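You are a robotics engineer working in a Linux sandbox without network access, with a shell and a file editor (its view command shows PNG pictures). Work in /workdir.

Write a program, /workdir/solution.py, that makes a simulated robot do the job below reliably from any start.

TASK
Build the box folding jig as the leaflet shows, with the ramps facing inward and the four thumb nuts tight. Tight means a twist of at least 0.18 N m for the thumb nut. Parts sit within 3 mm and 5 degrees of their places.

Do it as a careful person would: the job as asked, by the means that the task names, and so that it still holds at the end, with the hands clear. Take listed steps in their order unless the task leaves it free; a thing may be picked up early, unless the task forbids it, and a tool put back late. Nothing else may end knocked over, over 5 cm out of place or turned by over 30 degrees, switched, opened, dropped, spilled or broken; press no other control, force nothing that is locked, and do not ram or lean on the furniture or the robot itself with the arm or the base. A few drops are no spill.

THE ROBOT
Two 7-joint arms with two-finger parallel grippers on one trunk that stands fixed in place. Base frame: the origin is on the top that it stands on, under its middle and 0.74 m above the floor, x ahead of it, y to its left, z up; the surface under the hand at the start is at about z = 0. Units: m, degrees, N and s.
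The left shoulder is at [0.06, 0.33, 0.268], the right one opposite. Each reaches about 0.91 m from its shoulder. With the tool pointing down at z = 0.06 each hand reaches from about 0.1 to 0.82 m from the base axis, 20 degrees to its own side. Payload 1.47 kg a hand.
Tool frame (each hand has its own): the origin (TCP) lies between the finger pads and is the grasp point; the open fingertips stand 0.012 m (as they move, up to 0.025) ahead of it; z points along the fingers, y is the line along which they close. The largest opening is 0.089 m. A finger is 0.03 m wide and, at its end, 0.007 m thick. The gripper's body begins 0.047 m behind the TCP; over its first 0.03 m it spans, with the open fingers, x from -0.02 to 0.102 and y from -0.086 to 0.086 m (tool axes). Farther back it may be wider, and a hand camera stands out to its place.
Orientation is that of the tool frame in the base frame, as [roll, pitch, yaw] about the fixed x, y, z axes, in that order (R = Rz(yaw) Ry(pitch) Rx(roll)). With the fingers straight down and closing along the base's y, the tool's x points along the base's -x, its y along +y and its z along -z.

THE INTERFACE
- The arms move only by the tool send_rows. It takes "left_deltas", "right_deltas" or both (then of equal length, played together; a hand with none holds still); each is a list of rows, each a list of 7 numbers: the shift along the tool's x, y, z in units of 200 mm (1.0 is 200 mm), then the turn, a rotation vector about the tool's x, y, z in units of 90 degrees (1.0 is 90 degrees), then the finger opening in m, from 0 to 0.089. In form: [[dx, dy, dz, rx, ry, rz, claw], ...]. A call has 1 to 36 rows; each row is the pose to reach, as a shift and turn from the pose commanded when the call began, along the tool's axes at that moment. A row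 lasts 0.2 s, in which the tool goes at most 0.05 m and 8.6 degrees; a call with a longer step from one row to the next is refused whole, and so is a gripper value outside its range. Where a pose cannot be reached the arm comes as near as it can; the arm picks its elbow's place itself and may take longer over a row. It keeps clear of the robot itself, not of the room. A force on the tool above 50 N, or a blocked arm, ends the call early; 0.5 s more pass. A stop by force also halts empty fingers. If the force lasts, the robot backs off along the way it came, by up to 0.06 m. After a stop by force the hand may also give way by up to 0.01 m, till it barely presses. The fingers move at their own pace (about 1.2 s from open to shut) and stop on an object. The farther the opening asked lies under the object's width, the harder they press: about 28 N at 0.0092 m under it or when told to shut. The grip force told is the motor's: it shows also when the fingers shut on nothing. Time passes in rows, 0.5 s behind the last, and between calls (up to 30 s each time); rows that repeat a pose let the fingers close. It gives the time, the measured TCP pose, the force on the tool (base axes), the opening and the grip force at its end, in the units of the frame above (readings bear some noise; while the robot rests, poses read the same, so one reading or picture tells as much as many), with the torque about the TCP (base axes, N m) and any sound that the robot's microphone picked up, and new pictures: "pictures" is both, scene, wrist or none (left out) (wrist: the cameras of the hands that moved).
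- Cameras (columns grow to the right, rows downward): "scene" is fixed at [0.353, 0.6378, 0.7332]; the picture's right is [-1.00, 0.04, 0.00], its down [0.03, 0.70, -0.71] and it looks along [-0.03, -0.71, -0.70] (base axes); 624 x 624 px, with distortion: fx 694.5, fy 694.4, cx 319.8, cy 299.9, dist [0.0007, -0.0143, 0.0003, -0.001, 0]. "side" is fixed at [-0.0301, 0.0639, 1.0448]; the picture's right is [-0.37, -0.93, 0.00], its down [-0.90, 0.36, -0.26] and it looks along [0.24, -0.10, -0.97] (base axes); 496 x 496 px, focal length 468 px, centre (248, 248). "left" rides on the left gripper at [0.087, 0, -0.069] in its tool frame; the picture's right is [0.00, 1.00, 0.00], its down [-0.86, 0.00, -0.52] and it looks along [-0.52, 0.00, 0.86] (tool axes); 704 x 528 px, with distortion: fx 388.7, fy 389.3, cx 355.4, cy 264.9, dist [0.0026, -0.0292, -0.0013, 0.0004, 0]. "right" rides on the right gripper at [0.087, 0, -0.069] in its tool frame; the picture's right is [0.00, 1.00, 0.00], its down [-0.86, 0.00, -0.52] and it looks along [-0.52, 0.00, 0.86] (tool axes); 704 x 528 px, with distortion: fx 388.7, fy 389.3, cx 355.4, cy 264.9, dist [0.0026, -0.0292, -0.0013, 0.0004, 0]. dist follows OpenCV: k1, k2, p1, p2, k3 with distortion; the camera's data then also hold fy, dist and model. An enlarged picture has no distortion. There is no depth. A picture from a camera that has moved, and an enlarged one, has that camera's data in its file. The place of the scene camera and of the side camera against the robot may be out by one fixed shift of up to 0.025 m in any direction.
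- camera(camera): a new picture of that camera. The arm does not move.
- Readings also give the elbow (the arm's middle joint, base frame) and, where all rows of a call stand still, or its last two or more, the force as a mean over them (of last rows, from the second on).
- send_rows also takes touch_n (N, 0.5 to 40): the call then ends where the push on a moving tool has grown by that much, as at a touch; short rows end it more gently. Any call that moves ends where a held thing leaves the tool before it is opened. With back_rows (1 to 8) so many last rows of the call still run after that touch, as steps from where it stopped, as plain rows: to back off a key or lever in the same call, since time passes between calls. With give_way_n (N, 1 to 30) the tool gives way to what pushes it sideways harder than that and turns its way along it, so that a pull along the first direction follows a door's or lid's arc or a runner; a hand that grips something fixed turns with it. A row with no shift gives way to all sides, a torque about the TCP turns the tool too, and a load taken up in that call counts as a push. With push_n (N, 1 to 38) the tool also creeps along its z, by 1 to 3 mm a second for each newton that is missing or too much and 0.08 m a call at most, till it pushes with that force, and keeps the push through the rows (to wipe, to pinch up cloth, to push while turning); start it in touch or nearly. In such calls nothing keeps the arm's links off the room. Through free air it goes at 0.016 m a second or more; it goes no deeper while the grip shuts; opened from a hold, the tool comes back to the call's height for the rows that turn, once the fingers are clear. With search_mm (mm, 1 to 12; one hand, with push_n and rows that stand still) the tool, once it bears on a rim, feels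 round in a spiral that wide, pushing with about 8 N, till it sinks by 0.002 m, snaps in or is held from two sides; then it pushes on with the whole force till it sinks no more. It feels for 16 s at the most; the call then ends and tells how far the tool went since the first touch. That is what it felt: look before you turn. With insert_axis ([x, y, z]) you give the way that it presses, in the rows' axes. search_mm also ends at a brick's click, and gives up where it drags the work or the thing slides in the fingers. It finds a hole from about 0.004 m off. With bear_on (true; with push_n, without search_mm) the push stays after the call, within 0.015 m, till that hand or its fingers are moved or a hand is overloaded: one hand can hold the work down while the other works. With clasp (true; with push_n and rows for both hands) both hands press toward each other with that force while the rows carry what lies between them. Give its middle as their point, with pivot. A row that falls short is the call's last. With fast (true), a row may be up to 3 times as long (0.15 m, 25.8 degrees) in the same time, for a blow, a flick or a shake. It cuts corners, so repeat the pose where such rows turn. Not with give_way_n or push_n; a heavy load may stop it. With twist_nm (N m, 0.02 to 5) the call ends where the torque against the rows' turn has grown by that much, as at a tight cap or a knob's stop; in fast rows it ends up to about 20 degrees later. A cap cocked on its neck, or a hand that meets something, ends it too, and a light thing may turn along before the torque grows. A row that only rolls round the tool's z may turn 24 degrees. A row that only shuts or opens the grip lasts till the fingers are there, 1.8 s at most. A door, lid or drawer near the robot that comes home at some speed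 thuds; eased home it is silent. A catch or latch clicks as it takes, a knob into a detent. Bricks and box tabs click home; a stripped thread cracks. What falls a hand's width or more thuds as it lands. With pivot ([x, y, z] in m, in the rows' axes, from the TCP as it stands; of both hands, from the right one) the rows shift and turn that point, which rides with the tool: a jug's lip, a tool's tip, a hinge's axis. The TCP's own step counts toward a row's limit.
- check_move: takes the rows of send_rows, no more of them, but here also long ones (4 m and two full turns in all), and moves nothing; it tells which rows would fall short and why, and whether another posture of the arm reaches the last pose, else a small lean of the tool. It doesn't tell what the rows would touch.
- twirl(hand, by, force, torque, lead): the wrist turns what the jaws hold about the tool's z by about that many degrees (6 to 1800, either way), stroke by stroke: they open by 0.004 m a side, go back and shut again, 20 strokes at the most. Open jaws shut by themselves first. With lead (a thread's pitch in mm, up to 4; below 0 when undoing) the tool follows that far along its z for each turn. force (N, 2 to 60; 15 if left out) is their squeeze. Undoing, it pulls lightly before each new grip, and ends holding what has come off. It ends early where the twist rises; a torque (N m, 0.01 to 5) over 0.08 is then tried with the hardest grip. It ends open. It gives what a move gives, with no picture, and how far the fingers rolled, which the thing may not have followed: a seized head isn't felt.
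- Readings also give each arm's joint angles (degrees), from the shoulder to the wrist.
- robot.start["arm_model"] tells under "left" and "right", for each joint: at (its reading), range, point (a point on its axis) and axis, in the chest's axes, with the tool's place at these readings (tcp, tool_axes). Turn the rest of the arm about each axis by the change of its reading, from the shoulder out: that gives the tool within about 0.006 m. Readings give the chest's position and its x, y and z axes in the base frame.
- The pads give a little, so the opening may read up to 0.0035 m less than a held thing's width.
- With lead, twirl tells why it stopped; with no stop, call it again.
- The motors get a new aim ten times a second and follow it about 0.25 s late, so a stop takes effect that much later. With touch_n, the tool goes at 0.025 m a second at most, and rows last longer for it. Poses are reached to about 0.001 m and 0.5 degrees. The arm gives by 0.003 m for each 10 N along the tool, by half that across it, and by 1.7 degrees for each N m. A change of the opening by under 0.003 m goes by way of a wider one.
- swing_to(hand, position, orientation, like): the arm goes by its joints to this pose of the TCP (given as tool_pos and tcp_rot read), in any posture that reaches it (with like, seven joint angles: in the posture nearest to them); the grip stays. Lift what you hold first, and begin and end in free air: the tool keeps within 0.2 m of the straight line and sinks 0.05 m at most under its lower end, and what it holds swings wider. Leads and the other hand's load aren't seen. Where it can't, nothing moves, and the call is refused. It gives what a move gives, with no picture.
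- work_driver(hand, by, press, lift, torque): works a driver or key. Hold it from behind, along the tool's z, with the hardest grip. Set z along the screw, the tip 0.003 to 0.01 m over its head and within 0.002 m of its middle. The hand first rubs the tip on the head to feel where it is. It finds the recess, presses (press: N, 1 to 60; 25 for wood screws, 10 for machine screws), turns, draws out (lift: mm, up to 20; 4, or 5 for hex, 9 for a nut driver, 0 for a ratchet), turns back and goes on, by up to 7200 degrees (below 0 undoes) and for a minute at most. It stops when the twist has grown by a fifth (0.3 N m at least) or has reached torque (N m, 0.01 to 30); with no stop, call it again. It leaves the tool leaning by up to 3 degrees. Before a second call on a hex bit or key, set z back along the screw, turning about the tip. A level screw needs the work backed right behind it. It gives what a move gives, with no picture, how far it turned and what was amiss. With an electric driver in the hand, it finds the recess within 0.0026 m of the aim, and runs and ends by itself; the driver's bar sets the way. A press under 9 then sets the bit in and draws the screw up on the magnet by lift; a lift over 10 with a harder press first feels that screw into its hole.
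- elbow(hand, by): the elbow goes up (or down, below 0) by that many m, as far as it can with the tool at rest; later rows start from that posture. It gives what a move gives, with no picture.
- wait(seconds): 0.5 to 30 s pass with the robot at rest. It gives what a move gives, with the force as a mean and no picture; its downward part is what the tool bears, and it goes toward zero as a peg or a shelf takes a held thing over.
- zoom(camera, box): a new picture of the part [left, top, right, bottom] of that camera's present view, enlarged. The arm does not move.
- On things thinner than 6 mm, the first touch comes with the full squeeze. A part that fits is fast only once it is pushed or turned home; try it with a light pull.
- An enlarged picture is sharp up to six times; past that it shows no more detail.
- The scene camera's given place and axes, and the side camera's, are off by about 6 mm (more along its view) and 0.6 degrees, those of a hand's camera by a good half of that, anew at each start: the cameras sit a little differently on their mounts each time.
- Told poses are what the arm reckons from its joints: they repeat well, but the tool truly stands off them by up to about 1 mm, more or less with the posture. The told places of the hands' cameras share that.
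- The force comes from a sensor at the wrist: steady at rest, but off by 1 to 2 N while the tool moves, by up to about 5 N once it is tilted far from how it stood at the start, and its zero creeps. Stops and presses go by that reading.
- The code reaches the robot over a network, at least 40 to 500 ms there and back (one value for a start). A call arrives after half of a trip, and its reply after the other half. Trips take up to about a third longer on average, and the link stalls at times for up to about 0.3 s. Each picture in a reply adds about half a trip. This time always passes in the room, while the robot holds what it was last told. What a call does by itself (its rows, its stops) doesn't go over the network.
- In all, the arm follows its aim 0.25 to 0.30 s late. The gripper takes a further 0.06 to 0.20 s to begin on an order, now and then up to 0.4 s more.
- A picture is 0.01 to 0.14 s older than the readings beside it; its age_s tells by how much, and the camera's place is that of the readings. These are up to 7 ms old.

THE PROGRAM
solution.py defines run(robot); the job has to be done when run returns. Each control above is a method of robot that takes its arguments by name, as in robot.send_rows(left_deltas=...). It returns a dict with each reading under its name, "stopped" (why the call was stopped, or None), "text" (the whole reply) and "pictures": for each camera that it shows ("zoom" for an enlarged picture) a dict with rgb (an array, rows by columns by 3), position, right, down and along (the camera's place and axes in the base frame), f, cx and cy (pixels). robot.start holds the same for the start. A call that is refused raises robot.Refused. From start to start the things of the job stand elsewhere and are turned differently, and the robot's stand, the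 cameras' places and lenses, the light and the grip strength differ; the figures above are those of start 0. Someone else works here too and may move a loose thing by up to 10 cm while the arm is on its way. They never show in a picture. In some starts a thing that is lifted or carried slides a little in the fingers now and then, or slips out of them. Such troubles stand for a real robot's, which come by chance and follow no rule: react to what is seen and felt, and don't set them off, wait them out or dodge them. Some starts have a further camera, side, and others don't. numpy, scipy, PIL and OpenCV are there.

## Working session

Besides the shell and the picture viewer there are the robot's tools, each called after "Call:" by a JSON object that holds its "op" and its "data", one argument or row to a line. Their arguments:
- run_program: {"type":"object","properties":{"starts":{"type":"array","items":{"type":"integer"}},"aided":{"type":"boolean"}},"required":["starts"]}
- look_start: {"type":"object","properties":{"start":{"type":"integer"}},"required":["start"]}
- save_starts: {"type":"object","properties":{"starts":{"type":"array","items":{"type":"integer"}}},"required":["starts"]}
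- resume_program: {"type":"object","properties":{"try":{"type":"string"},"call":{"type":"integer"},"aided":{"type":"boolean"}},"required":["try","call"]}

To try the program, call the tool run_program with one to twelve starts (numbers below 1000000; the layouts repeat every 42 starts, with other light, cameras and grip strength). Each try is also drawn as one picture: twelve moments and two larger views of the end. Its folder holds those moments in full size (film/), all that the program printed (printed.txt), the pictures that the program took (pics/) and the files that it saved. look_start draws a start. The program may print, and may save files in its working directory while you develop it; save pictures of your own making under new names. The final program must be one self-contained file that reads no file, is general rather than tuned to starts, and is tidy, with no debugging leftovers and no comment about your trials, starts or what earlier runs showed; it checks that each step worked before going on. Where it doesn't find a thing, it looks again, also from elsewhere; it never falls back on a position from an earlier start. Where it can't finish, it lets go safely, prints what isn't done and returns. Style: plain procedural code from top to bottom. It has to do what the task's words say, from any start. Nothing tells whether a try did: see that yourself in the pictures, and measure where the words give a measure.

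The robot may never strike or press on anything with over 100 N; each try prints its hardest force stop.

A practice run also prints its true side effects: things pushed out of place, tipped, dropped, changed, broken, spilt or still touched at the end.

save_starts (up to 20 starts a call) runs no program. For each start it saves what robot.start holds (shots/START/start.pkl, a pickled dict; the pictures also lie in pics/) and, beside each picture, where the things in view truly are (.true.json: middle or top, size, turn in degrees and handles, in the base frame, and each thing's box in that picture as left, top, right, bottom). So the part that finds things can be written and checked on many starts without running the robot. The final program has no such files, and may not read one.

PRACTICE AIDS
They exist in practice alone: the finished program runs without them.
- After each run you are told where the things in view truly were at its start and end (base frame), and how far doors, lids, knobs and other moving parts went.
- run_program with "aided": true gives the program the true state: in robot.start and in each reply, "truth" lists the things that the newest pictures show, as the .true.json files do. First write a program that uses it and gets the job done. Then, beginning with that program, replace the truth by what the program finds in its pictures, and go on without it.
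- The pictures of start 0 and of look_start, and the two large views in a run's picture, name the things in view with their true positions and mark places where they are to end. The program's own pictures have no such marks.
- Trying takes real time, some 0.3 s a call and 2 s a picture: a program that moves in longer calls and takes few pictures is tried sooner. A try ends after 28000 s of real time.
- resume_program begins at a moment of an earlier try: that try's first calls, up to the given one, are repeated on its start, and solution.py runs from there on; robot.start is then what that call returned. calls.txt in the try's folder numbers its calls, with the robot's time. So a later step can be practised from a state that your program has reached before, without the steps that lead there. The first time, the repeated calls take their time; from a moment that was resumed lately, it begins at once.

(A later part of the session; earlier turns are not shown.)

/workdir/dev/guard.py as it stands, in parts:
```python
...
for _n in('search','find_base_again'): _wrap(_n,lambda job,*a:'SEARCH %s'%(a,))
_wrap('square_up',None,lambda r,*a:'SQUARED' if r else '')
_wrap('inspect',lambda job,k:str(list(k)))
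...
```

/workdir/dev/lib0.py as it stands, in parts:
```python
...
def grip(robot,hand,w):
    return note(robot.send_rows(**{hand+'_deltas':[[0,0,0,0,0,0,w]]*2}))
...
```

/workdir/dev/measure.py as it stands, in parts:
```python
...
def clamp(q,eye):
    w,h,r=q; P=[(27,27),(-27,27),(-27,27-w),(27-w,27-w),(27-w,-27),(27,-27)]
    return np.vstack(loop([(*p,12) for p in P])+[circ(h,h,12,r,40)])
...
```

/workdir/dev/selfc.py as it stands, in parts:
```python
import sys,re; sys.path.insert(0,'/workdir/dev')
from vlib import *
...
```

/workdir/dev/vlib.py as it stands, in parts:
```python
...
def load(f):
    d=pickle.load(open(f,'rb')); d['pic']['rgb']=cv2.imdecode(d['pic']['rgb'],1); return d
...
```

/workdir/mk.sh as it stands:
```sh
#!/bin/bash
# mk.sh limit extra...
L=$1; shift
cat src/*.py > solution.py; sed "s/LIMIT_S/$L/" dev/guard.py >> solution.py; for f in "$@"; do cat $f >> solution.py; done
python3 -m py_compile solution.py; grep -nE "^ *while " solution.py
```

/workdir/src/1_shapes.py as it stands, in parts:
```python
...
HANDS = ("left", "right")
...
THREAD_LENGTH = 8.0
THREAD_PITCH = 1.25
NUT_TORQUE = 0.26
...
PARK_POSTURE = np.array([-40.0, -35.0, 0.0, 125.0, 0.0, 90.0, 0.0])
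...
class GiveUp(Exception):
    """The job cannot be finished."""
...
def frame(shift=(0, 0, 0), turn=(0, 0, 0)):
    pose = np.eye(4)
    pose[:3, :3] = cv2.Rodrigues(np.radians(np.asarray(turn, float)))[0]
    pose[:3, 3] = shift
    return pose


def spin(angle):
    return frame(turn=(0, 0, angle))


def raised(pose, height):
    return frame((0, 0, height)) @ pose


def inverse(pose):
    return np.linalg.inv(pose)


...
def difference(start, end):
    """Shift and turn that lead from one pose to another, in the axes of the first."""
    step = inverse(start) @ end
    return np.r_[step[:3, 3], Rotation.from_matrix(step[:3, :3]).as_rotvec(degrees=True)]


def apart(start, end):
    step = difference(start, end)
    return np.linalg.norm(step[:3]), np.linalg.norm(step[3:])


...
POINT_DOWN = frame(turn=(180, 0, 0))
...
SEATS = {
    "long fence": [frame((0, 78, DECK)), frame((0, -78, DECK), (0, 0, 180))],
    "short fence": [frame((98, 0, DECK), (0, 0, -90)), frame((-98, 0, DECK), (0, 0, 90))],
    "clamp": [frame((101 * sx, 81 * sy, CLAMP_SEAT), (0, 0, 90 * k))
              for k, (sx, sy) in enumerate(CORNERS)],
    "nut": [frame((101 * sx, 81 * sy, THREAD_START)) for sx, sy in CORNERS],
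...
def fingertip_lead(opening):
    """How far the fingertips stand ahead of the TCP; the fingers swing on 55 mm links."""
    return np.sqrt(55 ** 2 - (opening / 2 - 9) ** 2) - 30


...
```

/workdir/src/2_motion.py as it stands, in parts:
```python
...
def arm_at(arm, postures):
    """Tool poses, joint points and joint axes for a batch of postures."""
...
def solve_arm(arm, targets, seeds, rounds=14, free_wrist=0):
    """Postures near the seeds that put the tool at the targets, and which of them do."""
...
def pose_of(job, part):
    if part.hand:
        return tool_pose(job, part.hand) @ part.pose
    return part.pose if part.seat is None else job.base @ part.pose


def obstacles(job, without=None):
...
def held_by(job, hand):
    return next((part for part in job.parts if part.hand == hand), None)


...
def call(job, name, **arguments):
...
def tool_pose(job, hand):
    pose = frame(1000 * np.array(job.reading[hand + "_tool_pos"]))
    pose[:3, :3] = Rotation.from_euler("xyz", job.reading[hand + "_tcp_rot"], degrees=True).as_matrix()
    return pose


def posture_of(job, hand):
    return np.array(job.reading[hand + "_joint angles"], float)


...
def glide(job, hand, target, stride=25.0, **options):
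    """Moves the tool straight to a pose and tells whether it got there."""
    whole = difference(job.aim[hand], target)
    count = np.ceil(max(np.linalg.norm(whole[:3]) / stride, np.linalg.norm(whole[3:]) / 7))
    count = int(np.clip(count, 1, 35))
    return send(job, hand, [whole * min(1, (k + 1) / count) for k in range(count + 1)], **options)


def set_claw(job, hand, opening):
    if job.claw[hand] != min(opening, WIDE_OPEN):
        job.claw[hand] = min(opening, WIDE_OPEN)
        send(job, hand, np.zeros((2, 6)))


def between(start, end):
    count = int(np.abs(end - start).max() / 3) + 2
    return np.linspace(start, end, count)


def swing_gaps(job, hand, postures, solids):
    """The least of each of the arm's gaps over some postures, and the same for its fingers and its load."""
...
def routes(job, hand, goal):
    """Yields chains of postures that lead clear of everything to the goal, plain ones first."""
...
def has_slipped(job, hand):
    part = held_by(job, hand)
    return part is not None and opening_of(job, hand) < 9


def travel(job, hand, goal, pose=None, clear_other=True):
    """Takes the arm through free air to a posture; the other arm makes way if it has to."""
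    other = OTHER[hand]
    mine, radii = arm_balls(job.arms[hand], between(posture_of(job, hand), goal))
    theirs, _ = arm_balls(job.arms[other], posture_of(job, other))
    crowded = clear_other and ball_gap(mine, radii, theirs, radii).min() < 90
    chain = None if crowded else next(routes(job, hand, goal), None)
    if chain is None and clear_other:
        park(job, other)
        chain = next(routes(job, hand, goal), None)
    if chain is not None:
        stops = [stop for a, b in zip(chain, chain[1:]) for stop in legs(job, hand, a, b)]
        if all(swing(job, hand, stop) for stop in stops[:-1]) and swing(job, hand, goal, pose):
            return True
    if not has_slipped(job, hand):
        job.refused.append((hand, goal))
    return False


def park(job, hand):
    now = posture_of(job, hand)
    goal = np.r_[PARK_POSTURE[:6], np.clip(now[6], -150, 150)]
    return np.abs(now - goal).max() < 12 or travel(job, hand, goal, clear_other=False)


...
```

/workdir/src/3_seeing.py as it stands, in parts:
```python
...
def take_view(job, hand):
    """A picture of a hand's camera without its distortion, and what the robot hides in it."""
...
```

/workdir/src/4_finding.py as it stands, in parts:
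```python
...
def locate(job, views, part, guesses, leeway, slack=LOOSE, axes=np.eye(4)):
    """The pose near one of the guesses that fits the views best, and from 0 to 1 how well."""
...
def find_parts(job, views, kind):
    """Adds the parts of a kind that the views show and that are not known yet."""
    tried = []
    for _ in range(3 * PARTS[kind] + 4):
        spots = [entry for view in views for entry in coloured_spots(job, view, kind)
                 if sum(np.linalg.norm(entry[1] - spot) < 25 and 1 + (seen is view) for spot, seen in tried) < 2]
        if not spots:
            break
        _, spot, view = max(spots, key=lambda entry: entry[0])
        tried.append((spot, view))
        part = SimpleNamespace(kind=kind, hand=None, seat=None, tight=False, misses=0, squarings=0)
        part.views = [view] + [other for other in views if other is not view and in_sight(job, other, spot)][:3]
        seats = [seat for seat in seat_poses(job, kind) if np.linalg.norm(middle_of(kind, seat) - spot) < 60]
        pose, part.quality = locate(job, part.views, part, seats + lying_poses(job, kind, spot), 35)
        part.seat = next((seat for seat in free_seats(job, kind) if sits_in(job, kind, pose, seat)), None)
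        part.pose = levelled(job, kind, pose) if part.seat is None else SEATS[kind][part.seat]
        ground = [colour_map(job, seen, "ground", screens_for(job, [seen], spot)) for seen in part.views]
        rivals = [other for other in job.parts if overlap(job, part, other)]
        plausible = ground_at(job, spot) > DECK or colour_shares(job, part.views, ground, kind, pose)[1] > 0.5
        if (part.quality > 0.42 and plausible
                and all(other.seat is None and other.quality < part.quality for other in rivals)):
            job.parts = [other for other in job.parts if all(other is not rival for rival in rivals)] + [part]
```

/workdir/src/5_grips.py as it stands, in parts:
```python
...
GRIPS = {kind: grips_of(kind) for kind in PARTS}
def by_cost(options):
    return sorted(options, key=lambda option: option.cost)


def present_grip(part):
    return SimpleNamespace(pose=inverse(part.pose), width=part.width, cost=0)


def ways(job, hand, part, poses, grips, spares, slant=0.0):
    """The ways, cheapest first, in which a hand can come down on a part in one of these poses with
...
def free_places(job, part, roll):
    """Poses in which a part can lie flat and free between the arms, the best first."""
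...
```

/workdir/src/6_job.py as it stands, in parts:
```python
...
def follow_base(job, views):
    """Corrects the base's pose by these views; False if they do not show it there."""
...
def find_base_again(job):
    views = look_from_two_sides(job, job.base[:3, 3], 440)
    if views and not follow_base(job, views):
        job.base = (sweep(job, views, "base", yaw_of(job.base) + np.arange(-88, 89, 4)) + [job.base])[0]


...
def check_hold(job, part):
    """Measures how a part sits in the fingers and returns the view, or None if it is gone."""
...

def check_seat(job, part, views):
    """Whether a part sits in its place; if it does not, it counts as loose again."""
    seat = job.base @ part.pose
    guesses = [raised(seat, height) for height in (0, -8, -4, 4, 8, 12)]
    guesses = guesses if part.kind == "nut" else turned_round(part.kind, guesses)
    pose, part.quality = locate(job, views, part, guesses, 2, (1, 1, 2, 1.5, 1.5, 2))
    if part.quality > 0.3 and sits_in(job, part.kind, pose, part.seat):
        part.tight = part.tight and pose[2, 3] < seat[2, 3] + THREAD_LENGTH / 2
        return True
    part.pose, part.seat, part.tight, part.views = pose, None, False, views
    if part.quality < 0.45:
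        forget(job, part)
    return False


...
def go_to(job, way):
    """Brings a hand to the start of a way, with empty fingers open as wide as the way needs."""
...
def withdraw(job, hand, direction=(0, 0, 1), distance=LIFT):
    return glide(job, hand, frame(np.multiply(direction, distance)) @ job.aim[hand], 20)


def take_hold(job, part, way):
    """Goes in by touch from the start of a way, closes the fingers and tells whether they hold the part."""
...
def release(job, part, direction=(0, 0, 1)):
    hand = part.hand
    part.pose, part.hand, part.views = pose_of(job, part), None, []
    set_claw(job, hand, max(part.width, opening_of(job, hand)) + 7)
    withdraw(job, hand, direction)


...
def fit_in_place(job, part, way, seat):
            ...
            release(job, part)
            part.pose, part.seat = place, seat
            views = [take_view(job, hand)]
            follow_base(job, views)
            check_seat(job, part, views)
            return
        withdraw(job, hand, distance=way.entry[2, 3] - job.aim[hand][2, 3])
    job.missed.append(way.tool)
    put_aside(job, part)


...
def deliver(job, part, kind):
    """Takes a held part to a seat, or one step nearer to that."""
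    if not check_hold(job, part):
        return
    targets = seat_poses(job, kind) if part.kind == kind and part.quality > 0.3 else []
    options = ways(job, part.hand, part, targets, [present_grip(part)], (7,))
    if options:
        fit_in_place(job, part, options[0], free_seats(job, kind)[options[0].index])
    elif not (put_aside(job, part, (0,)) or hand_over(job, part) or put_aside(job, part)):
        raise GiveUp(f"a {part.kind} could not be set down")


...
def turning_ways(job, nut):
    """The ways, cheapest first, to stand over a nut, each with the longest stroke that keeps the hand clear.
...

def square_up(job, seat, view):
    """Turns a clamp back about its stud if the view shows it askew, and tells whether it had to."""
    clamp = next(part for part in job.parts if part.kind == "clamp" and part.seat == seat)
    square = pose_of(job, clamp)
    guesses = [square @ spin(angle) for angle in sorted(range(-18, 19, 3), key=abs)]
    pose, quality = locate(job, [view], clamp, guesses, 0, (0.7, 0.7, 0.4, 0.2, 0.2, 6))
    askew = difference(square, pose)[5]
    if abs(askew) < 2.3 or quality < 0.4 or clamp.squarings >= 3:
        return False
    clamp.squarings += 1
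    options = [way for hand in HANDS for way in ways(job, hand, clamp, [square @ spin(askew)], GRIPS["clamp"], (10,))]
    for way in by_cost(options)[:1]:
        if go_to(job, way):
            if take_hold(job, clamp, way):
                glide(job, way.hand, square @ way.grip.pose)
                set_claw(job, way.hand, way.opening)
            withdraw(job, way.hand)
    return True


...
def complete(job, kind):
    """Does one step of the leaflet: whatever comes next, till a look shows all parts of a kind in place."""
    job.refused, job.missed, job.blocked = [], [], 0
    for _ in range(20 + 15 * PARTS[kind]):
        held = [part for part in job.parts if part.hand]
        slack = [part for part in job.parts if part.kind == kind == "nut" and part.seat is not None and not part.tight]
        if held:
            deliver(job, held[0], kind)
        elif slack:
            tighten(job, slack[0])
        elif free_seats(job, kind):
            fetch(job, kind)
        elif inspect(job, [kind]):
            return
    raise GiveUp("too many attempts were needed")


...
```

```bash
cd /workdir && grep -h "SLID" runs/02[12]_*/log.txt | cut -c9-60 | tr '\n' ';'; cat > /tmp/e.py <<'E'
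import sys; sys.path.insert(0,'/workdir/dev'); from ed import *
fn('routes','''
def route(job, hand, goal, margin=18, steepest=-0.25):
    """The plainest chain of postures that leads clear of everything to the goal, or None."""
    arm, start = job.arms[hand], posture_of(job, hand)
    solids, ends = obstacles(job, held_by(job, hand)), np.array([start, goal])
    margins = np.minimum(margin, swing_gaps(job, hand, ends, solids) - 2)
    tools = arm_at(arm, ends)[0]
    firsts, lasts = [[]], [[]]
    for shift in ((0, 0, 60), (0, 0, 140), (-70, 0, 100), (70, 0, 100), (70, 0, 20), (0, 0, 230)):
        postures, reached = solve_arm(arm, frame(shift) @ tools, ends)
        for detours, posture, good in zip((firsts, lasts), postures, reached & (tools[:, 2, 3] + shift[2] < 430)):
            detours += [[posture]] * int(good)
    middles = [[]] + [[np.r_[bearing, PARK_POSTURE[1:6], (start[6] + goal[6]) / 2]]
                      for bearing in ((start[0] + goal[0]) / 2, start[0], goal[0], 0)]
    chains = [np.array([start, *first, *middle, *last, goal]) for first, middle, last in product(firsts, middles, lasts)]
    passable = {}
    for chain in sorted(chains, key=lambda chain: (np.abs(np.diff(chain[:, :6], axis=0)).max(1) + 10).sum()):
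        for a, b in zip(chain, chain[1:]):
            if (*a, *b) not in passable:
                downward = arm_at(arm, between(a, b))[0][:, 2, 2].max() < max(steepest, tools[:, 2, 2].max() + 0.1)
                passable[(*a, *b)] = downward and (swing_gaps(job, hand, between(a, b), solids) >= margins).all()
            if not passable[(*a, *b)]:
                break
        else:
            return list(chain)
    return None
''')
sub('''    chain = None if crowded else next(routes(job, hand, goal), None)
    if chain is None and clear_other:
        park(job, other)
        chain = next(routes(job, hand, goal), None)
    if chain is not None:
''','''    chain = None if crowded else route(job, hand, goal)
    if not chain and clear_other:
        park(job, other)
        chain = route(job, hand, goal)
    chain = chain or route(job, hand, goal, 10, 0.4)
    if chain:
''')
fn('put_aside','''
def put_aside(job, part, rolls=(0, 180, 90, -90), tips=(0, 12, -12, 24, -24)):
    """Lays a held part down at a free place, where either hand can take it afresh.
    If the hand cannot lean far enough to lay it flat, it is set down a little tipped."""
    for tip, roll, overhang in product(tips, rolls, (0, 5)):
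        places = [raised(place, overhang) for place in free_places(job, part, roll)]
        for way in ways(job, part.hand, part, places, [present_grip(part, tip)], (10,))[:3]:
            if go_to(job, way) or has_slipped(job, way.hand):
                if check_hold(job, part):
                    goal = raised(way.pose @ present_grip(part, tip).pose, -2 - overhang)
                    if np.less(apart(goal, way.tool), (20, 15)).all():
                        glide(job, way.hand, goal, 4, touch_n=5)
                        release(job, part, way.up)
                return True
    return False
''')
fn('present_grip','''
def present_grip(part, tip=0):
    return SimpleNamespace(pose=inverse(part.pose) @ frame(turn=(0, tip, 0)), width=part.width, cost=0)
''')
sub("put_aside(job, part, (0,)) or","put_aside(job, part, (0,), (0,)) or")
sub('''def check_seat(''','''def clamp_under(job, nut):
    return next(part for part in job.parts if part.kind == "clamp" and part.seat == nut.seat)


def skew_of(job, clamp, views):
    """The angle by which a clamp is turned about its stud, or 0 if it lies square enough."""
    square = pose_of(job, clamp)
    guesses = [square @ spin(angle) for angle in sorted(range(-90, 91, 3), key=abs)]
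    pose, quality = locate(job, views, clamp, guesses, 0, (0.7, 0.7, 0.4, 0.2, 0.2, 6))
    skew = difference(square, pose)[5]
    return skew if abs(skew) > 2.3 + clamp.squarings / 2 and quality > 0.4 else 0


def check_seat(''')
sub('''        part.tight = part.tight and pose[2, 3] < seat[2, 3] + THREAD_LENGTH / 2
''','''        part.tight = part.tight and pose[2, 3] < seat[2, 3] + THREAD_LENGTH / 2
''')
E
python3 /tmp/e.py
```

```text
 q0.69 [ 1.6 -1.4  5.3] 0.4 SLID; q0.80 [ 2.6 -0.1  0.2] 4.1 SLID; q0.77 [-0.6  1.1 -0.4] 179.9 SLID; q0.81 [-2.2  1.9 -1.1] 0.3 SLID; q0.79 [ 1.9 -0.2  3.5] 5.5 SLID; q0.54 [ 2.   0.5 13.2] 25.6 SLID; q0.75 [ 2.8 -0.8 -4.2] 2.6 SLID; q0.34 [17.2 -0.5  7.5] 178.9 SLID; q0.73 [-0.7  2.   4.5] 0.1 SLID; q0.71 [-0.2  1.1 -4. ] 2.5 SLID; q0.76 [-0.3 -0.1  5.7] 0.3 SLID; q0.50 [ 8.2 -0.  -3.5] 5.7 SLID; q0.75 [-3.3 -0.8  3.8] 6.9 SLID; q0.86 [1.4 1.8 2.6] 0.2 SLID; q0.81 [ 0.5 -2.7 -1.6] 6.0 SLID; q0.76 [-2.1  2.5  0.6] 0.7 SLID; q0.82 [-1.4 -0.7  2.3] 12.0 SLID; q0.77 [0.9 0.1 0.3] 26.6 SLID;
```

```bash
cd /workdir && cat > /tmp/e.py <<'E'
import sys; sys.path.insert(0,'/workdir/dev'); from ed import *
fn('skew_of','''
def check_skew(job, clamp, views):
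    """Measures by what angle a clamp is turned about its stud; one that lies square enough gets 0."""
    square = pose_of(job, clamp)
    guesses = [square @ spin(angle) for angle in sorted(range(-90, 91, 3), key=abs)]
    pose, quality = locate(job, views, clamp, guesses, 0, (0.7, 0.7, 0.4, 0.2, 0.2, 6))
    skew = difference(square, pose)[5]
    clamp.skew = skew if abs(skew) > 2.5 + clamp.skews / 4 and quality > 0.4 else 0
    clamp.skews += bool(clamp.skew)
''')
sub('''        part.tight = part.tight and pose[2, 3] < seat[2, 3] + THREAD_LENGTH / 2
''','''        if part.tight:
            part.tight = pose[2, 3] < seat[2, 3] + THREAD_LENGTH / 2
            check_skew(job, clamp_under(job, part), views)
''')
sub("misses=0, squarings=0)","misses=0, skew=0, skews=0)")
fn('square_up','''
def square_up(job, clamp):
    """Turns a clamp that lies askew back about its stud."""
    square = pose_of(job, clamp)
    options = [way for hand in HANDS
               for way in ways(job, hand, clamp, [square @ spin(clamp.skew)], GRIPS["clamp"], (10, 6))]
    for way in by_cost(options)[:1]:
        if go_to(job, way):
            if take_hold(job, clamp, way):
                glide(job, way.hand, square @ way.grip.pose)
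                set_claw(job, way.hand, way.opening)
            withdraw(job, way.hand)
''')
fn('tighten','''
def turn_nut(job, nut, way, place, angle):
    """Turns a nut by up to an angle, in strokes that keep the hand clear. Below 0 it is undone."""
    hand, stroke = way.hand, min(way.stroke, abs(angle))
    manner = dict(by=stroke, lead=THREAD_PITCH, torque=NUT_TORQUE) if angle > 0 else dict(by=-stroke, force=40)
    for _ in range(abs(angle) // stroke):
        centred = min((job.base @ place @ spin(yaw) for yaw in (0, 180)), key=lambda tool: apart(tool, job.aim[hand])[1])
        if not glide(job, hand, centred, 5, touch_n=8):
            break
        nut.tight = "torque asked for" in (call(job, "twirl", hand=hand, **manner)["stopped"] or "")
        job.aim[hand] = tool_pose(job, hand)
        if nut.tight:
            nut.pose = raised(SEATS["nut"][nut.seat], -THREAD_LENGTH)
            break
    withdraw(job, hand)


def tighten(job, nut):
    """Runs a nut down its stud till the twist is reached. A clamp that lies askew is freed and put right first."""
    options, clamp = turning_ways(job, nut), clamp_under(job, nut)
    if not options or job.tightenings >= 14:
        raise GiveUp("a thumb nut could not be tightened")
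    way, place = options[0], inverse(job.base) @ options[0].tool
    if not go_to(job, way):
        return
    views = [take_view(job, way.hand)]
    if not follow_base(job, views):
        find_base_again(job)
        return
    check_skew(job, clamp, views)
    if clamp.skew:
        if nut.tight:
            turn_nut(job, nut, way, place, -90)
        square_up(job, clamp)
    elif not nut.tight:
        job.tightenings += 1
        turn_nut(job, nut, way, place, 3600)
        views = [take_view(job, way.hand)]
        follow_base(job, views)
        check_seat(job, nut, views)
''')
sub('''        slack = [part for part in job.parts if part.kind == kind == "nut" and part.seat is not None and not part.tight]
''','''        nuts = [part for part in job.parts if part.kind == kind == "nut" and part.seat is not None]
        slack = [nut for nut in nuts if not nut.tight or clamp_under(job, nut).skew]
''')
E
python3 /tmp/e.py; cat dev/nuts.py | head -30; ls runs/022_start39/v03[5-9]*; sed -n 358,364p runs/022_start39/calls.txt | cut -c1-100
```

```text
def tighten(job,nut): nut.tight=True
def _run(robot):
    job=begin(robot)
    try:
        survey(job)
        job.parts=[p for p in job.parts if p.kind!='nut' or tilt_of(p.pose)>60]; PARTS['nut']=count_of(job,'nut')
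        complete(job,'nut')
    except GiveUp as e: _log('GIVEUP',e)
    r=robot.camera(camera='scene')
    _log('TRUTH',[(np.round(np.array(t['centre'])*1000).astype(int).tolist(),round(t['tilt'])) for t in r['truth'] if t['name']=='thumb nut'])
    leave(job)
runs/022_start39/v0352.pkl
runs/022_start39/v0362.pkl
runs/022_start39/v0365.pkl
runs/022_start39/v0367.pkl
runs/022_start39/v0369.pkl
runs/022_start39/v0374.pkl
358 1387.2 s twirl
359 1388.2 s send_rows
360 1401.0 s twirl
361 1402.6 s send_rows
362 1402.6 s camera
363 1404.9 s swing_to
364 1406.9 s send_rows
```

```bash
cd /workdir && cat > dev/mkres.py <<'E'
# mkres.py vNNNN.pkl "python statements (job)"  -> /tmp/res.py
import sys,pickle,base64,zlib
d=pickle.load(open(sys.argv[1],'rb'))['job']
open('/tmp/res.py','w').write('''
import base64 as _b,zlib as _z
_STATE=_pickle.loads(_z.decompress(_b.b64decode(%r)))
def survey(job):
    for k,v in _STATE.items():
        if k not in('reading','calls'): setattr(job,k,v)
    for p in job.parts:
        for k,v in dict(skew=0,skews=0).items(): vars(p).setdefault(k,v)
    %s
'''%(base64.b64encode(zlib.compress(pickle.dumps(d))),sys.argv[2] if len(sys.argv)>2 else 'pass'))
E
python3 dev/mkres.py runs/022_start39/v0362.pkl "check_seat(job,[p for p in job.parts if p.kind=='nut' and p.seat==1][0],[take_view(job,'right')]); complete(job,'nut'); _log(inspect(job,PARTS)); raise GiveUp('test')"; sed -i "s/_wrap('square_up',None,lambda r,\*a:'SQUARED' if r else '')/_wrap('square_up',lambda job,c:'SQUARED %.1f'%c.skew)/" dev/guard.py; ./mk.sh 900 /tmp/res.py
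```

```text
(no output)
```

Call:
{"op": "resume_program", "data": {
  "try": "022_start39",
  "call": 362,
  "aided": true
}}

```text
start 39: the program ran to its end; ended at 1544 s after 91 calls; force stops 0; side effects: none; picture: runs/024_start39/film.png
truly, at the start (base frame, m): jig base middle [0.348, -0.17, 0.036], turned -90.0 degrees; long fence middle [0.501, 0.207, 0.015], turned -2.0 degrees; short fence middle [0.521, 0.099, 0.029], turned -146.0 degrees; long fence middle [0.39, 0.155, 0.034], turned 92.0 degrees; short fence middle [0.224, 0.122, 0.03], turned -167.0 degrees; corner clamp middle [0.262, -0.356, 0.014], turned -53.0 degrees; corner clamp middle [0.611, -0.472, 0.006], turned 116.0 degrees; corner clamp middle [0.402, -0.386, 0.014], turned -101.0 degrees; corner clamp middle [0.36, -0.565, 0.006], turned -6.0 degrees; thumb nut middle [0.397, -0.456, 0.015], turned -150.0 degrees; thumb nut middle [0.153, -0.328, 0.007], turned -99.0 degrees; thumb nut middle [0.195, -0.184, 0.007], turned -10.0 degrees; thumb nut middle [0.233, -0.5, 0.015], turned 69.0 degrees; clamp board middle [0.368, -0.425, 0.004], turned -90.0 degrees; jig leaflet middle [0.619, -0.194, 0.133], turned -88.0 degrees; fence board middle [0.368, 0.085, 0.004], turned -90.0 degrees
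truly, at the end (base frame, m): jig base middle [0.348, -0.17, 0.036], turned -90.0 degrees; long fence middle [0.425, -0.17, 0.054], turned -90.0 degrees; short fence middle [0.348, -0.268, 0.05], turned -180.0 degrees; long fence middle [0.27, -0.17, 0.054], turned 90.0 degrees; short fence middle [0.349, -0.071, 0.05], turned -1.0 degrees; corner clamp middle [0.284, -0.259, 0.05], turned 168.0 degrees; corner clamp middle [0.282, -0.082, 0.05], turned 90.0 degrees; corner clamp middle [0.414, -0.255, 0.05], turned -90.0 degrees; corner clamp middle [0.414, -0.084, 0.05], turned 0.0 degrees; thumb nut middle [0.428, -0.271, 0.063], turned -150.0 degrees; thumb nut middle [0.266, -0.27, 0.063], turned -88.0 degrees; thumb nut middle [0.267, -0.068, 0.063], turned 1.0 degrees; thumb nut middle [0.429, -0.069, 0.063], turned 126.0 degrees; clamp board middle [0.368, -0.425, 0.004], turned -90.0 degrees; fence board middle [0.368, 0.085, 0.004], turned -90.0 degrees; jig leaflet middle [0.619, -0.194, 0.133], turned -88.0 degrees
CRASH
```

```bash
cd /workdir; head -36 runs/024_start39/log.txt | cut -c1-240; tail -8 runs/024_start39/log.txt
```

```text
#1 camera right [0.9/0]
  < locate nu seat q0.82 [ 0.  -0.1  1.2  0.5  0.4 -0. ]
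  < locate cl seat q0.65 [ -0.2  -0.1   0.1  -0.   -0.  -11.7]
> tighten nu[ 266.9 -270.8   62.9] y90 t0 seat1
#2 swing r t=1405.3 [266.9, -270.3, 155.9] [-180.0, 0.1, 15.0] F [-0.4, 0.6, 0.3] Tz -0.02 w 42.1 q [16, -53, 0, 169, 0, 63, 1] off 0  [3]
#3 camera right [1.5/5]
  < fit base s0.90 [ 0.3  0.4 -0.1 -0.1]
  < locate cl seat q0.58 [ -0.5   0.2   0.2  -0.   -0.  -11.6]
#4 send_ r t=1409.4 [266.6, -270.1, 85.7] [180.0, 0.1, 14.8] F [-0.7, 1.0, 0.3] Tz -0.02 w 42.1   [7]
#5 twirl r t=1425.4 [267.0, -270.3, 85.8] [179.9, 0.2, 104.0] F [-0.7, 0.4, 0.4] Tz -0.01 w 44.3  !['fingers rolled: -90.0', 'strokes: 3'] [26]
#6 send_ r t=1427.0 [266.5, -270.0, 155.7] [-180.0, 0.2, 104.0] F [-0.6, 0.9, 0.1] Tz -0.02 w 41.8   [27]
> square_up SQUARED -11.6
> tighten nu[ 266.3 -270.4   62.9] y90 t0 seat1
#7 swing r t=1430.1 [266.0, -269.9, 156.0] [179.8, 0.0, 14.7] F [-0.5, 0.5, 0.0] Tz -0.02 w 41.8 q [16, -53, 1, 170, 0, 64, 1] off 0  [29]
#8 camera right [0.8/30]
  < fit base s0.90 [-0.1 -0.2 -0.1 -0. ]
  < locate cl seat q0.58 [ -0.5   0.2   0.1  -0.   -0.  -11.5]
> square_up SQUARED -11.5
> tighten nu[ 266.5 -270.5   62.9] y90 t0 seat1
#9 send_ r t=1432.4 [266.0, -269.9, 156.0] [179.8, 0.0, 14.8] F [-0.1, 0.7, 0.4] Tz -0.01 w 41.8   [32]
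#10 camera right [0.8/33]
  < fit base s0.90 [ 0.  0. -0. -0.]
  < locate cl seat q0.56 [ -0.5   0.1   0.1  -0.   -0.  -11.6]
> square_up SQUARED -11.6
> tighten nu[ 266.4 -270.5   63. ] y90 t0 seat1
#11 send_ r t=1434.7 [266.0, -269.9, 156.0] [179.8, 0.0, 14.8] F [-0.6, 0.9, 0.1] Tz -0.02 w 41.8   [35]
#12 camera right [0.8/36]
  < fit base s0.91 [ 0.  0. -0. -0.]
  < locate cl seat q0.57 [ -0.5   0.2   0.1  -0.   -0.  -11.5]
> square_up SQUARED -11.5
> tighten nu[ 266.4 -270.4   63. ] y90 t0 seat1
#13 send_ r t=1436.7 [266.0, -269.9, 156.0] [179.8, 0.0, 14.8] F [-0.4, 0.8, 0.2] Tz -0.01 w 41.8   [38]
#14 camera right [0.9/39]
  < fit base s0.90 [-0. -0. -0.  0.]
  < locate cl seat q0.57 [ -0.5   0.2   0.1  -0.   -0.  -11.5]
> square_up SQUARED -11.5
    r=f(job,*a,**k)
  File "solution.py", line 1355, in check_seat
    check_skew(job, clamp_under(job, part), views)
                    ~~~~~~~~~~~^^^^^^^^^^^
  File "solution.py", line 1333, in clamp_under
    return next(part for part in job.parts if part.kind == "clamp" and part.seat == nut.seat)
StopIteration
```

```bash
cd /workdir && cat > /tmp/e.py <<'E'
import sys; sys.path.insert(0,'/workdir/dev'); from ed import *
fn('square_up','''
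def square_up(job, clamp):
    """Turns a clamp that lies askew back about its stud: shut fingers push the arm that stands out."""
    square, side, height = pose_of(job, clamp), np.sign(clamp.skew), 3 + fingertip_lead(0)
    beside = frame((26.2, -30, height)) if side > 0 else frame((-30, 26.2, height), (0, 0, 90))
    pushes = [SimpleNamespace(pose=beside @ spin(yaw) @ POINT_DOWN, width=0, cost=0) for yaw in (0, 180)]
    angles = np.linspace(clamp.skew + 9 * side, 0, 4)
    for way in by_cost(way for hand in HANDS for way in ways(job, hand, clamp, [square @ spin(angles[0])], pushes, (0,))):
        if go_to(job, way):
            for angle in angles:
                if not glide(job, way.hand, square @ spin(angle) @ way.grip.pose, 4, touch_n=6):
                    break
            glide(job, way.hand, square @ spin(5 * side) @ inverse(square) @ job.aim[way.hand])
            withdraw(job, way.hand)
            return
''')
sub("clamp.skew = skew if abs(skew) > 2.5 + clamp.skews / 4 and quality > 0.4 else 0","clamp.skew = skew if abs(skew) > 2.7 and quality > 0.4 and clamp.skews < 8 else 0")
sub('''    return next(part for part in job.parts if part.kind == "clamp" and part.seat == nut.seat)''','''    return next((part for part in job.parts if part.kind == "clamp" and part.seat == nut.seat), None)''')
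sub('''        if part.tight:
            part.tight = pose[2, 3] < seat[2, 3] + THREAD_LENGTH / 2
''','''        part.tight = part.tight and pose[2, 3] < seat[2, 3] + THREAD_LENGTH / 2
        if part.tight and clamp_under(job, part):
''')
E
python3 /tmp/e.py; ./mk.sh 900 /tmp/res.py
```

```text
(no output)
```

Call:
{"op": "resume_program", "data": {
  "try": "022_start39",
  "call": 362,
  "aided": true
}}

```text
start 39: the program ran to its end; ended at 1597 s after 101 calls; force stops 0; side effects: none; picture: runs/025_start39/film.png
truly, at the start (base frame, m): jig base middle [0.348, -0.17, 0.036], turned -90.0 degrees; long fence middle [0.501, 0.207, 0.015], turned -2.0 degrees; short fence middle [0.521, 0.099, 0.029], turned -146.0 degrees; long fence middle [0.39, 0.155, 0.034], turned 92.0 degrees; short fence middle [0.224, 0.122, 0.03], turned -167.0 degrees; corner clamp middle [0.262, -0.356, 0.014], turned -53.0 degrees; corner clamp middle [0.611, -0.472, 0.006], turned 116.0 degrees; corner clamp middle [0.402, -0.386, 0.014], turned -101.0 degrees; corner clamp middle [0.36, -0.565, 0.006], turned -6.0 degrees; thumb nut middle [0.397, -0.456, 0.015], turned -150.0 degrees; thumb nut middle [0.153, -0.328, 0.007], turned -99.0 degrees; thumb nut middle [0.195, -0.184, 0.007], turned -10.0 degrees; thumb nut middle [0.233, -0.5, 0.015], turned 69.0 degrees; clamp board middle [0.368, -0.425, 0.004], turned -90.0 degrees; jig leaflet middle [0.619, -0.194, 0.133], turned -88.0 degrees; fence board middle [0.368, 0.085, 0.004], turned -90.0 degrees
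truly, at the end (base frame, m): jig base middle [0.348, -0.169, 0.036], turned -90.0 degrees; long fence middle [0.425, -0.17, 0.054], turned -90.0 degrees; short fence middle [0.348, -0.268, 0.05], turned -180.0 degrees; long fence middle [0.27, -0.17, 0.054], turned 90.0 degrees; short fence middle [0.349, -0.071, 0.05], turned -1.0 degrees; corner clamp middle [0.283, -0.255, 0.05], turned 177.0 degrees; corner clamp middle [0.282, -0.082, 0.05], turned 90.0 degrees; corner clamp middle [0.414, -0.255, 0.05], turned -90.0 degrees; corner clamp middle [0.414, -0.084, 0.05], turned 0.0 degrees; thumb nut middle [0.428, -0.271, 0.063], turned -150.0 degrees; thumb nut middle [0.266, -0.27, 0.063], turned -87.0 degrees; thumb nut middle [0.267, -0.068, 0.063], turned 1.0 degrees; thumb nut middle [0.429, -0.069, 0.063], turned 126.0 degrees; clamp board middle [0.368, -0.425, 0.004], turned -90.0 degrees
Not finished: test. Not in place: nothing. Tight thumb nuts: 4 of 4.
```

```bash
cd /workdir && sed -n 12,36p runs/025_start39/log.txt | cut -c1-200; grep -E "locate cl|twirl" runs/025_start39/log.txt | cut -c1-220 | tail -22
```

```text
> square_up SQUARED -11.6
#7 send_ l t=1426.5 [284.8, 518.5, 367.8] [-180.0, 0.1, 28.5] F [-0.4, -0.1, 0.5] Tz -0.05 w 0.0   [23]
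#8 swing r t=1428.5 [284.9, -519.1, 369.2] [-180.0, 0.1, -27.7] F [-0.3, 0.9, 0.2] Tz -0.02 w 41.8 q [-40, -35, 0, 125, 0, 90, -12] off 0  [24]
#9 swing l t=1431.0 [547.6, 186.1, 307.3] [-169.5, 8.7, -45.4] F [0.4, -0.2, 0.0] Tz -0.04 w 0.0 q [1, 9, 23, 94, -17, 83, -19] off 2  [25]
#10 swing l t=1433.4 [285.5, -305.2, 141.5] [179.9, 0.0, -110.7] F [-0.3, -0.1, 0.4] Tz -0.05 w 0.0 q [49, 53, 40, 61, -32, 76, -26] off 1  [27]
#11 send_ l t=1437.8 [285.2, -305.4, 71.6] [179.8, 0.0, -110.7] F [-0.2, -0.1, 0.6] Tz -0.05 w 0.0   [29]
#12 send_ l t=1439.8 [288.6, -302.6, 71.1] [179.8, 0.0, -103.9] F [-0.6, -0.8, 0.3] Tz -0.04 w 0.0   [31]
#13 send_ l t=1441.1 [290.6, -302.5, 70.9] [179.8, -0.4, -97.9] F [-0.2, 0.1, 0.4] Tz -0.06 w 0.0  !["stopped in row 3 (left hand): the force on the tool changed by as much as was asked; the commanded
#14 send_ l t=1442.1 [287.2, -305.0, 71.1] [179.8, -0.4, -102.8] F [-0.4, 0.0, 0.4] Tz -0.05 w 0.0   [34]
#15 send_ l t=1443.7 [287.1, -304.6, 141.0] [179.8, -0.4, -102.8] F [-0.1, 0.3, 0.3] Tz -0.05 w 0.0   [35]
> tighten nu[ 266.3 -270.3   62.9] y90 t0 seat1
#16 send_ l t=1446.2 [287.2, -304.6, 140.6] [179.8, -0.4, -102.8] F [-0.3, 0.0, 0.6] Tz -0.05 w 41.8   [37]
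#17 swing l t=1447.7 [266.0, -270.5, 155.8] [179.9, 0.2, -75.2] F [-0.6, 0.1, 0.2] Tz -0.05 w 41.8 q [70, 36, 1, 78, 0, 66, -4] off 1  [38]
#18 camera left [0.9/38]
  < fit base s0.76 [-0.7  0.  -0.1 -0.2]
  < locate cl seat q0.57 [ -0.6   0.7   0.2  -0.   -0.  -10.1]
> square_up SQUARED -10.1
#19 send_ l t=1449.8 [266.0, -270.5, 155.6] [179.9, 0.2, -75.4] F [-0.2, -0.1, 0.3] Tz -0.06 w 0.0   [40]
#20 swing l t=1451.4 [285.0, -306.0, 141.3] [-179.9, 0.1, -109.6] F [-0.4, 0.0, -0.2] Tz -0.06 w 0.0 q [49, 53, 39, 61, -32, 75, -25] off 1  [41]
#21 send_ l t=1455.8 [285.6, -305.4, 71.0] [-179.8, 0.2, -109.4] F [-0.4, 0.1, 0.9] Tz -0.06 w 0.0   [44]
#22 send_ l t=1457.0 [289.0, -303.2, 71.1] [-180.0, -0.3, -103.2] F [-0.7, 0.2, 0.2] Tz -0.05 w 0.0   [45]
#23 send_ l t=1458.2 [291.4, -301.8, 71.2] [179.9, -0.6, -97.1] F [-1.3, -4.8, 0.4] Tz -0.07 w 0.0   [47]
#24 send_ l t=1459.4 [294.3, -299.1, 71.2] [179.8, -0.5, -90.5] F [-0.1, -5.1, -1.8] Tz -0.08 w 0.0   [49]
#25 send_ l t=1460.4 [292.8, -299.9, 71.4] [-179.9, -0.1, -95.5] F [-0.3, 0.1, 0.4] Tz -0.06 w 0.0   [51]
#26 send_ l t=1462.0 [293.1, -299.8, 141.4] [-179.9, -0.2, -95.5] F [-0.2, 0.1, 0.5] Tz -0.06 w 0.0   [51]
#5 twirl r t=1422.2 [266.6, -270.0, 86.3] [179.9, -0.1, 30.1] F [-0.4, 0.6, 0.3] Tz -0.01 w 44.3  !['fingers rolled: -16.0', 'strokes: 2', 'stopped: it turns too hard, or the strokes slip, at about 0.32 N m'] [21]
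  < locate cl seat q0.57 [ -0.6   0.7   0.2  -0.   -0.  -10.1]
  < locate cl seat q0.55 [-0.6  0.1  0.2 -0.  -0.  -4.3]
  < locate cl seat q0.55 [-0.6  0.1  0.2 -0.  -0.  -3.7]
  < locate cl seat q0.55 [-0.6  0.1  0.2 -0.  -0.  -3.6]
  < locate cl seat q0.55 [-0.6  0.2  0.2 -0.  -0.  -3.2]
  < locate cl seat q0.54 [-0.6  0.1  0.2 -0.   0.  -3. ]
  < locate cl seat q0.56 [-0.6  0.2  0.2 -0.  -0.  -2.9]
#86 twirl l t=1569.5 [266.2, -270.3, 85.4] [-179.9, 0.0, -102.1] F [-0.2, 0.4, 0.2] Tz -0.06 w 45.4  !['fingers rolled: 10.0', 'strokes: 2', 'stopped: the twist at the wrist rose to the torque asked for'] [135]
  < locate cl seat q0.53 [-0.5 -0.3  0.3 -0.   0.  -2.9]
  < locate cl seat q0.62 [ 0.9 -0.2  0.   0.  -0.   0.2]
  < locate cl seat q0.56 [-0.3  0.8  0.2  0.  -0.   0.4]
  < locate cl seat q0.62 [-0.5 -0.3  0.   0.   0.  -3.1]
  < locate cl seat q0.55 [ 0.   0.3 -0.1 -0.  -0.   0.3]
  < locate cl seat q0.54 [-0.7 -0.1  0.1  0.7  0.3 -2.1]
  < locate cl seat q0.62 [-0.3  0.5  0.7  0.7 -0.4 -0.2]
  < locate cl seat q0.66 [ 0.1  0.2  0.6  0.1 -0.9  0. ]
  < locate cl seat q0.64 [ 1.1 -0.3  0.  -0.2 -0.4 -0.2]
  < locate cl seat q0.64 [ 1.  -0.2 -0.  -0.  -0.  -0.1]
  < locate cl seat q0.61 [-0.1  0.5  0.2  0.  -0.  -0.4]
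  < locate cl seat q0.54 [-0.4 -0.6  0.1  0.   0.  -3. ]
  < locate cl seat q0.65 [ 0.1  0.2  0.2 -0.  -0.   0.1]
```

```bash
cd /workdir && cat > /tmp/e.py <<'E'
import sys; sys.path.insert(0,'/workdir/dev'); from ed import *
sub('''    hand, stroke = way.hand, min(way.stroke, abs(angle))
    manner = dict(by=stroke, lead=THREAD_PITCH, torque=NUT_TORQUE) if angle > 0 else dict(by=-stroke, force=40)
''','''    hand, stroke = way.hand, min(way.stroke, abs(angle) // 3)
    manner = (dict(by=stroke, lead=THREAD_PITCH, torque=NUT_TORQUE) if angle > 0
              else dict(by=-stroke, force=40, torque=2.5 * NUT_TORQUE))
''')
E
python3 /tmp/e.py; ./mk.sh 900 /tmp/res.py
```

```text
(no output)
```

Call:
{"op": "resume_program", "data": {
  "try": "022_start39",
  "call": 362
}}

```text
start 39: the program ran to its end; ended at 1500 s after 40 calls; force stops 0; side effects: none; picture: runs/026_start39/film.png
truly, at the start (base frame, m): jig base middle [0.348, -0.17, 0.036], turned -90.0 degrees; long fence middle [0.501, 0.207, 0.015], turned -2.0 degrees; short fence middle [0.521, 0.099, 0.029], turned -146.0 degrees; long fence middle [0.39, 0.155, 0.034], turned 92.0 degrees; short fence middle [0.224, 0.122, 0.03], turned -167.0 degrees; corner clamp middle [0.262, -0.356, 0.014], turned -53.0 degrees; corner clamp middle [0.611, -0.472, 0.006], turned 116.0 degrees; corner clamp middle [0.402, -0.386, 0.014], turned -101.0 degrees; corner clamp middle [0.36, -0.565, 0.006], turned -6.0 degrees; thumb nut middle [0.397, -0.456, 0.015], turned -150.0 degrees; thumb nut middle [0.153, -0.328, 0.007], turned -99.0 degrees; thumb nut middle [0.195, -0.184, 0.007], turned -10.0 degrees; thumb nut middle [0.233, -0.5, 0.015], turned 69.0 degrees; clamp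 board middle [0.368, -0.425, 0.004], turned -90.0 degrees; jig leaflet middle [0.619, -0.194, 0.133], turned -88.0 degrees; fence board middle [0.368, 0.085, 0.004], turned -90.0 degrees
truly, at the end (base frame, m): jig base middle [0.348, -0.17, 0.036], turned -90.0 degrees; long fence middle [0.425, -0.17, 0.054], turned -90.0 degrees; short fence middle [0.348, -0.268, 0.05], turned -180.0 degrees; long fence middle [0.27, -0.17, 0.054], turned 90.0 degrees; short fence middle [0.349, -0.071, 0.05], turned -1.0 degrees; corner clamp middle [0.282, -0.255, 0.05], turned 179.0 degrees; corner clamp middle [0.282, -0.082, 0.05], turned 90.0 degrees; corner clamp middle [0.414, -0.255, 0.05], turned -90.0 degrees; corner clamp middle [0.414, -0.084, 0.05], turned 0.0 degrees; thumb nut middle [0.428, -0.271, 0.063], turned -150.0 degrees; thumb nut middle [0.266, -0.27, 0.063], turned -88.0 degrees; thumb nut middle [0.267, -0.068, 0.063], turned 1.0 degrees; thumb nut middle [0.429, -0.069, 0.063], turned 126.0 degrees; clamp board middle [0.368, -0.425, 0.004], turned -90.0 degrees
Not finished: test. Not in place: nothing. Tight thumb nuts: 4 of 4.
```

```bash
cd /workdir && sed -n 8,42p runs/026_start39/log.txt | cut -c1-220
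```

```text
  < locate cl seat q0.59 [ -0.5   0.2   0.1  -0.   -0.  -11.5]
#4 send_ r t=1408.9 [266.4, -270.5, 85.9] [179.9, 0.1, 14.9] F [-0.6, 1.0, 0.2] Tz -0.01 w 42.1   [5]
#5 twirl r t=1414.7 [266.3, -270.4, 86.0] [179.9, 0.1, 44.8] F [-0.6, 0.8, 0.4] Tz -0.01 w 44.3  !['fingers rolled: -30.0', 'strokes: 1'] [13]
#6 send_ r t=1416.5 [266.3, -270.4, 85.7] [-179.8, -0.3, 14.7] F [-0.6, 1.0, 0.4] Tz -0.02 w 42.1   [14]
#7 twirl r t=1422.4 [266.4, -270.4, 85.8] [-179.9, -0.3, 44.6] F [-0.4, 0.7, 0.3] Tz -0.01 w 44.3  !['fingers rolled: -30.0', 'strokes: 1'] [20]
#8 send_ r t=1424.2 [266.8, -270.4, 86.4] [-180.0, 0.2, 14.8] F [-0.8, 0.8, 0.4] Tz -0.02 w 42.1   [21]
#9 twirl r t=1430.1 [266.8, -270.3, 86.5] [180.0, 0.2, 44.8] F [-0.4, 0.8, 0.0] Tz -0.02 w 44.3  !['fingers rolled: -30.0', 'strokes: 1'] [28]
#10 send_ r t=1431.7 [266.8, -270.7, 156.2] [179.9, 0.1, 44.7] F [-0.5, 1.0, 0.1] Tz -0.02 w 41.8   [29]
> square_up SQUARED -11.5
#11 send_ l t=1434.1 [284.5, 518.5, 367.8] [-180.0, 0.1, 28.5] F [0.0, -0.1, 0.5] Tz -0.04 w 0.0   [30]
#12 swing r t=1436.1 [284.7, -519.4, 369.4] [180.0, -0.2, -15.1] F [0.0, 0.8, 0.1] Tz -0.02 w 41.8 q [-38, -35, -1, 125, -1, 90, -24] off 1  [32]
#13 swing l t=1437.8 [547.5, 182.3, 306.7] [-169.6, 9.2, -45.3] F [0.2, -0.2, -0.4] Tz -0.05 w 0.0 q [1, 10, 25, 93, -17, 84, -18] off 3  [33]
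#14 swing l t=1439.5 [285.0, -305.8, 141.1] [179.9, 0.1, -110.7] F [-0.2, 0.0, 0.4] Tz -0.06 w 0.0 q [49, 53, 40, 61, -32, 76, -26] off 1  [33]
#15 send_ l t=1443.9 [285.3, -305.6, 71.0] [179.8, 0.0, -110.7] F [0.0, 0.2, 0.6] Tz -0.05 w 0.0   [36]
#16 send_ l t=1445.0 [289.4, -303.1, 71.2] [179.8, -0.1, -103.9] F [-0.3, 0.1, 0.4] Tz -0.06 w 0.0   [37]
#17 send_ l t=1446.2 [293.1, -300.5, 71.0] [179.8, 0.0, -97.4] F [-0.5, 0.1, 0.2] Tz -0.05 w 0.0   [38]
#18 send_ l t=1447.4 [296.7, -297.3, 71.2] [179.8, 0.0, -90.4] F [-0.3, -0.2, 0.2] Tz -0.05 w 0.0   [40]
#19 send_ l t=1448.4 [293.8, -299.4, 70.8] [179.9, 0.0, -95.0] F [-0.3, -0.3, 0.4] Tz -0.05 w 0.0   [40]
#20 send_ l t=1450.0 [294.2, -299.1, 141.0] [179.9, -0.2, -95.4] F [-0.4, 0.2, 0.3] Tz -0.05 w 0.0   [41]
> tighten nu[ 266.5 -270.6   62.9] y90 t0 seat1
#21 send_ l t=1452.5 [294.0, -299.1, 141.5] [179.9, -0.2, -95.4] F [-0.3, -0.1, 0.3] Tz -0.05 w 42.1   [43]
#22 swing l t=1454.0 [266.9, -270.6, 155.7] [180.0, 0.0, -75.3] F [-0.3, 0.0, 0.4] Tz -0.05 w 42.1 q [70, 36, 1, 78, -1, 66, -4] off 1  [43]
#23 camera left [0.8/44]
  < fit base s0.77 [-0.1  0.2 -0.1 -0.2]
  < locate cl seat q0.55 [-0.9 -0.   0.2 -0.  -0.  -1.1]
#24 send_ l t=1458.1 [266.0, -270.6, 85.6] [180.0, 0.1, -75.3] F [-0.5, 0.0, 0.3] Tz -0.06 w 42.1   [46]
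#25 twirl l t=1473.0 [266.5, -270.3, 85.2] [179.9, 0.2, -163.4] F [-0.4, 0.2, 0.4] Tz -0.06 w 44.3  !['fingers rolled: 82.0', 'strokes: 3', 'stopped: the twist at the wrist rose to the torque asked for'] [66]
#26 send_ l t=1474.6 [266.1, -270.5, 155.7] [179.8, 0.2, -163.5] F [-0.1, 0.1, 0.6] Tz -0.05 w 42.1   [67]
#27 camera left [0.9/68]
  < fit base s0.72 [-0.4  0.3 -0.3  0.3]
  < locate nu seat q0.80 [ 0.   0.6  0.8 -0.6  0.3  0. ]
  < locate cl seat q0.52 [-0.4 -0.9  0.4  0.   0.  -1.2]
> inspect ['nut']
#28 swing l t=1476.9 [347.7, -164.5, 239.4] [179.8, -23.2, -89.8] F [-1.3, 0.3, 0.9] Tz 0.02 w 42.1 q [56, 6, 0, 114, 20, 42, -46] off 1  [69]
#29 send_ l t=1478.7 [347.5, -164.6, 238.9] [-180.0, -22.9, -89.9] F [-1.5, 0.5, 0.7] Tz 0.03 w 88.9   [70]
```

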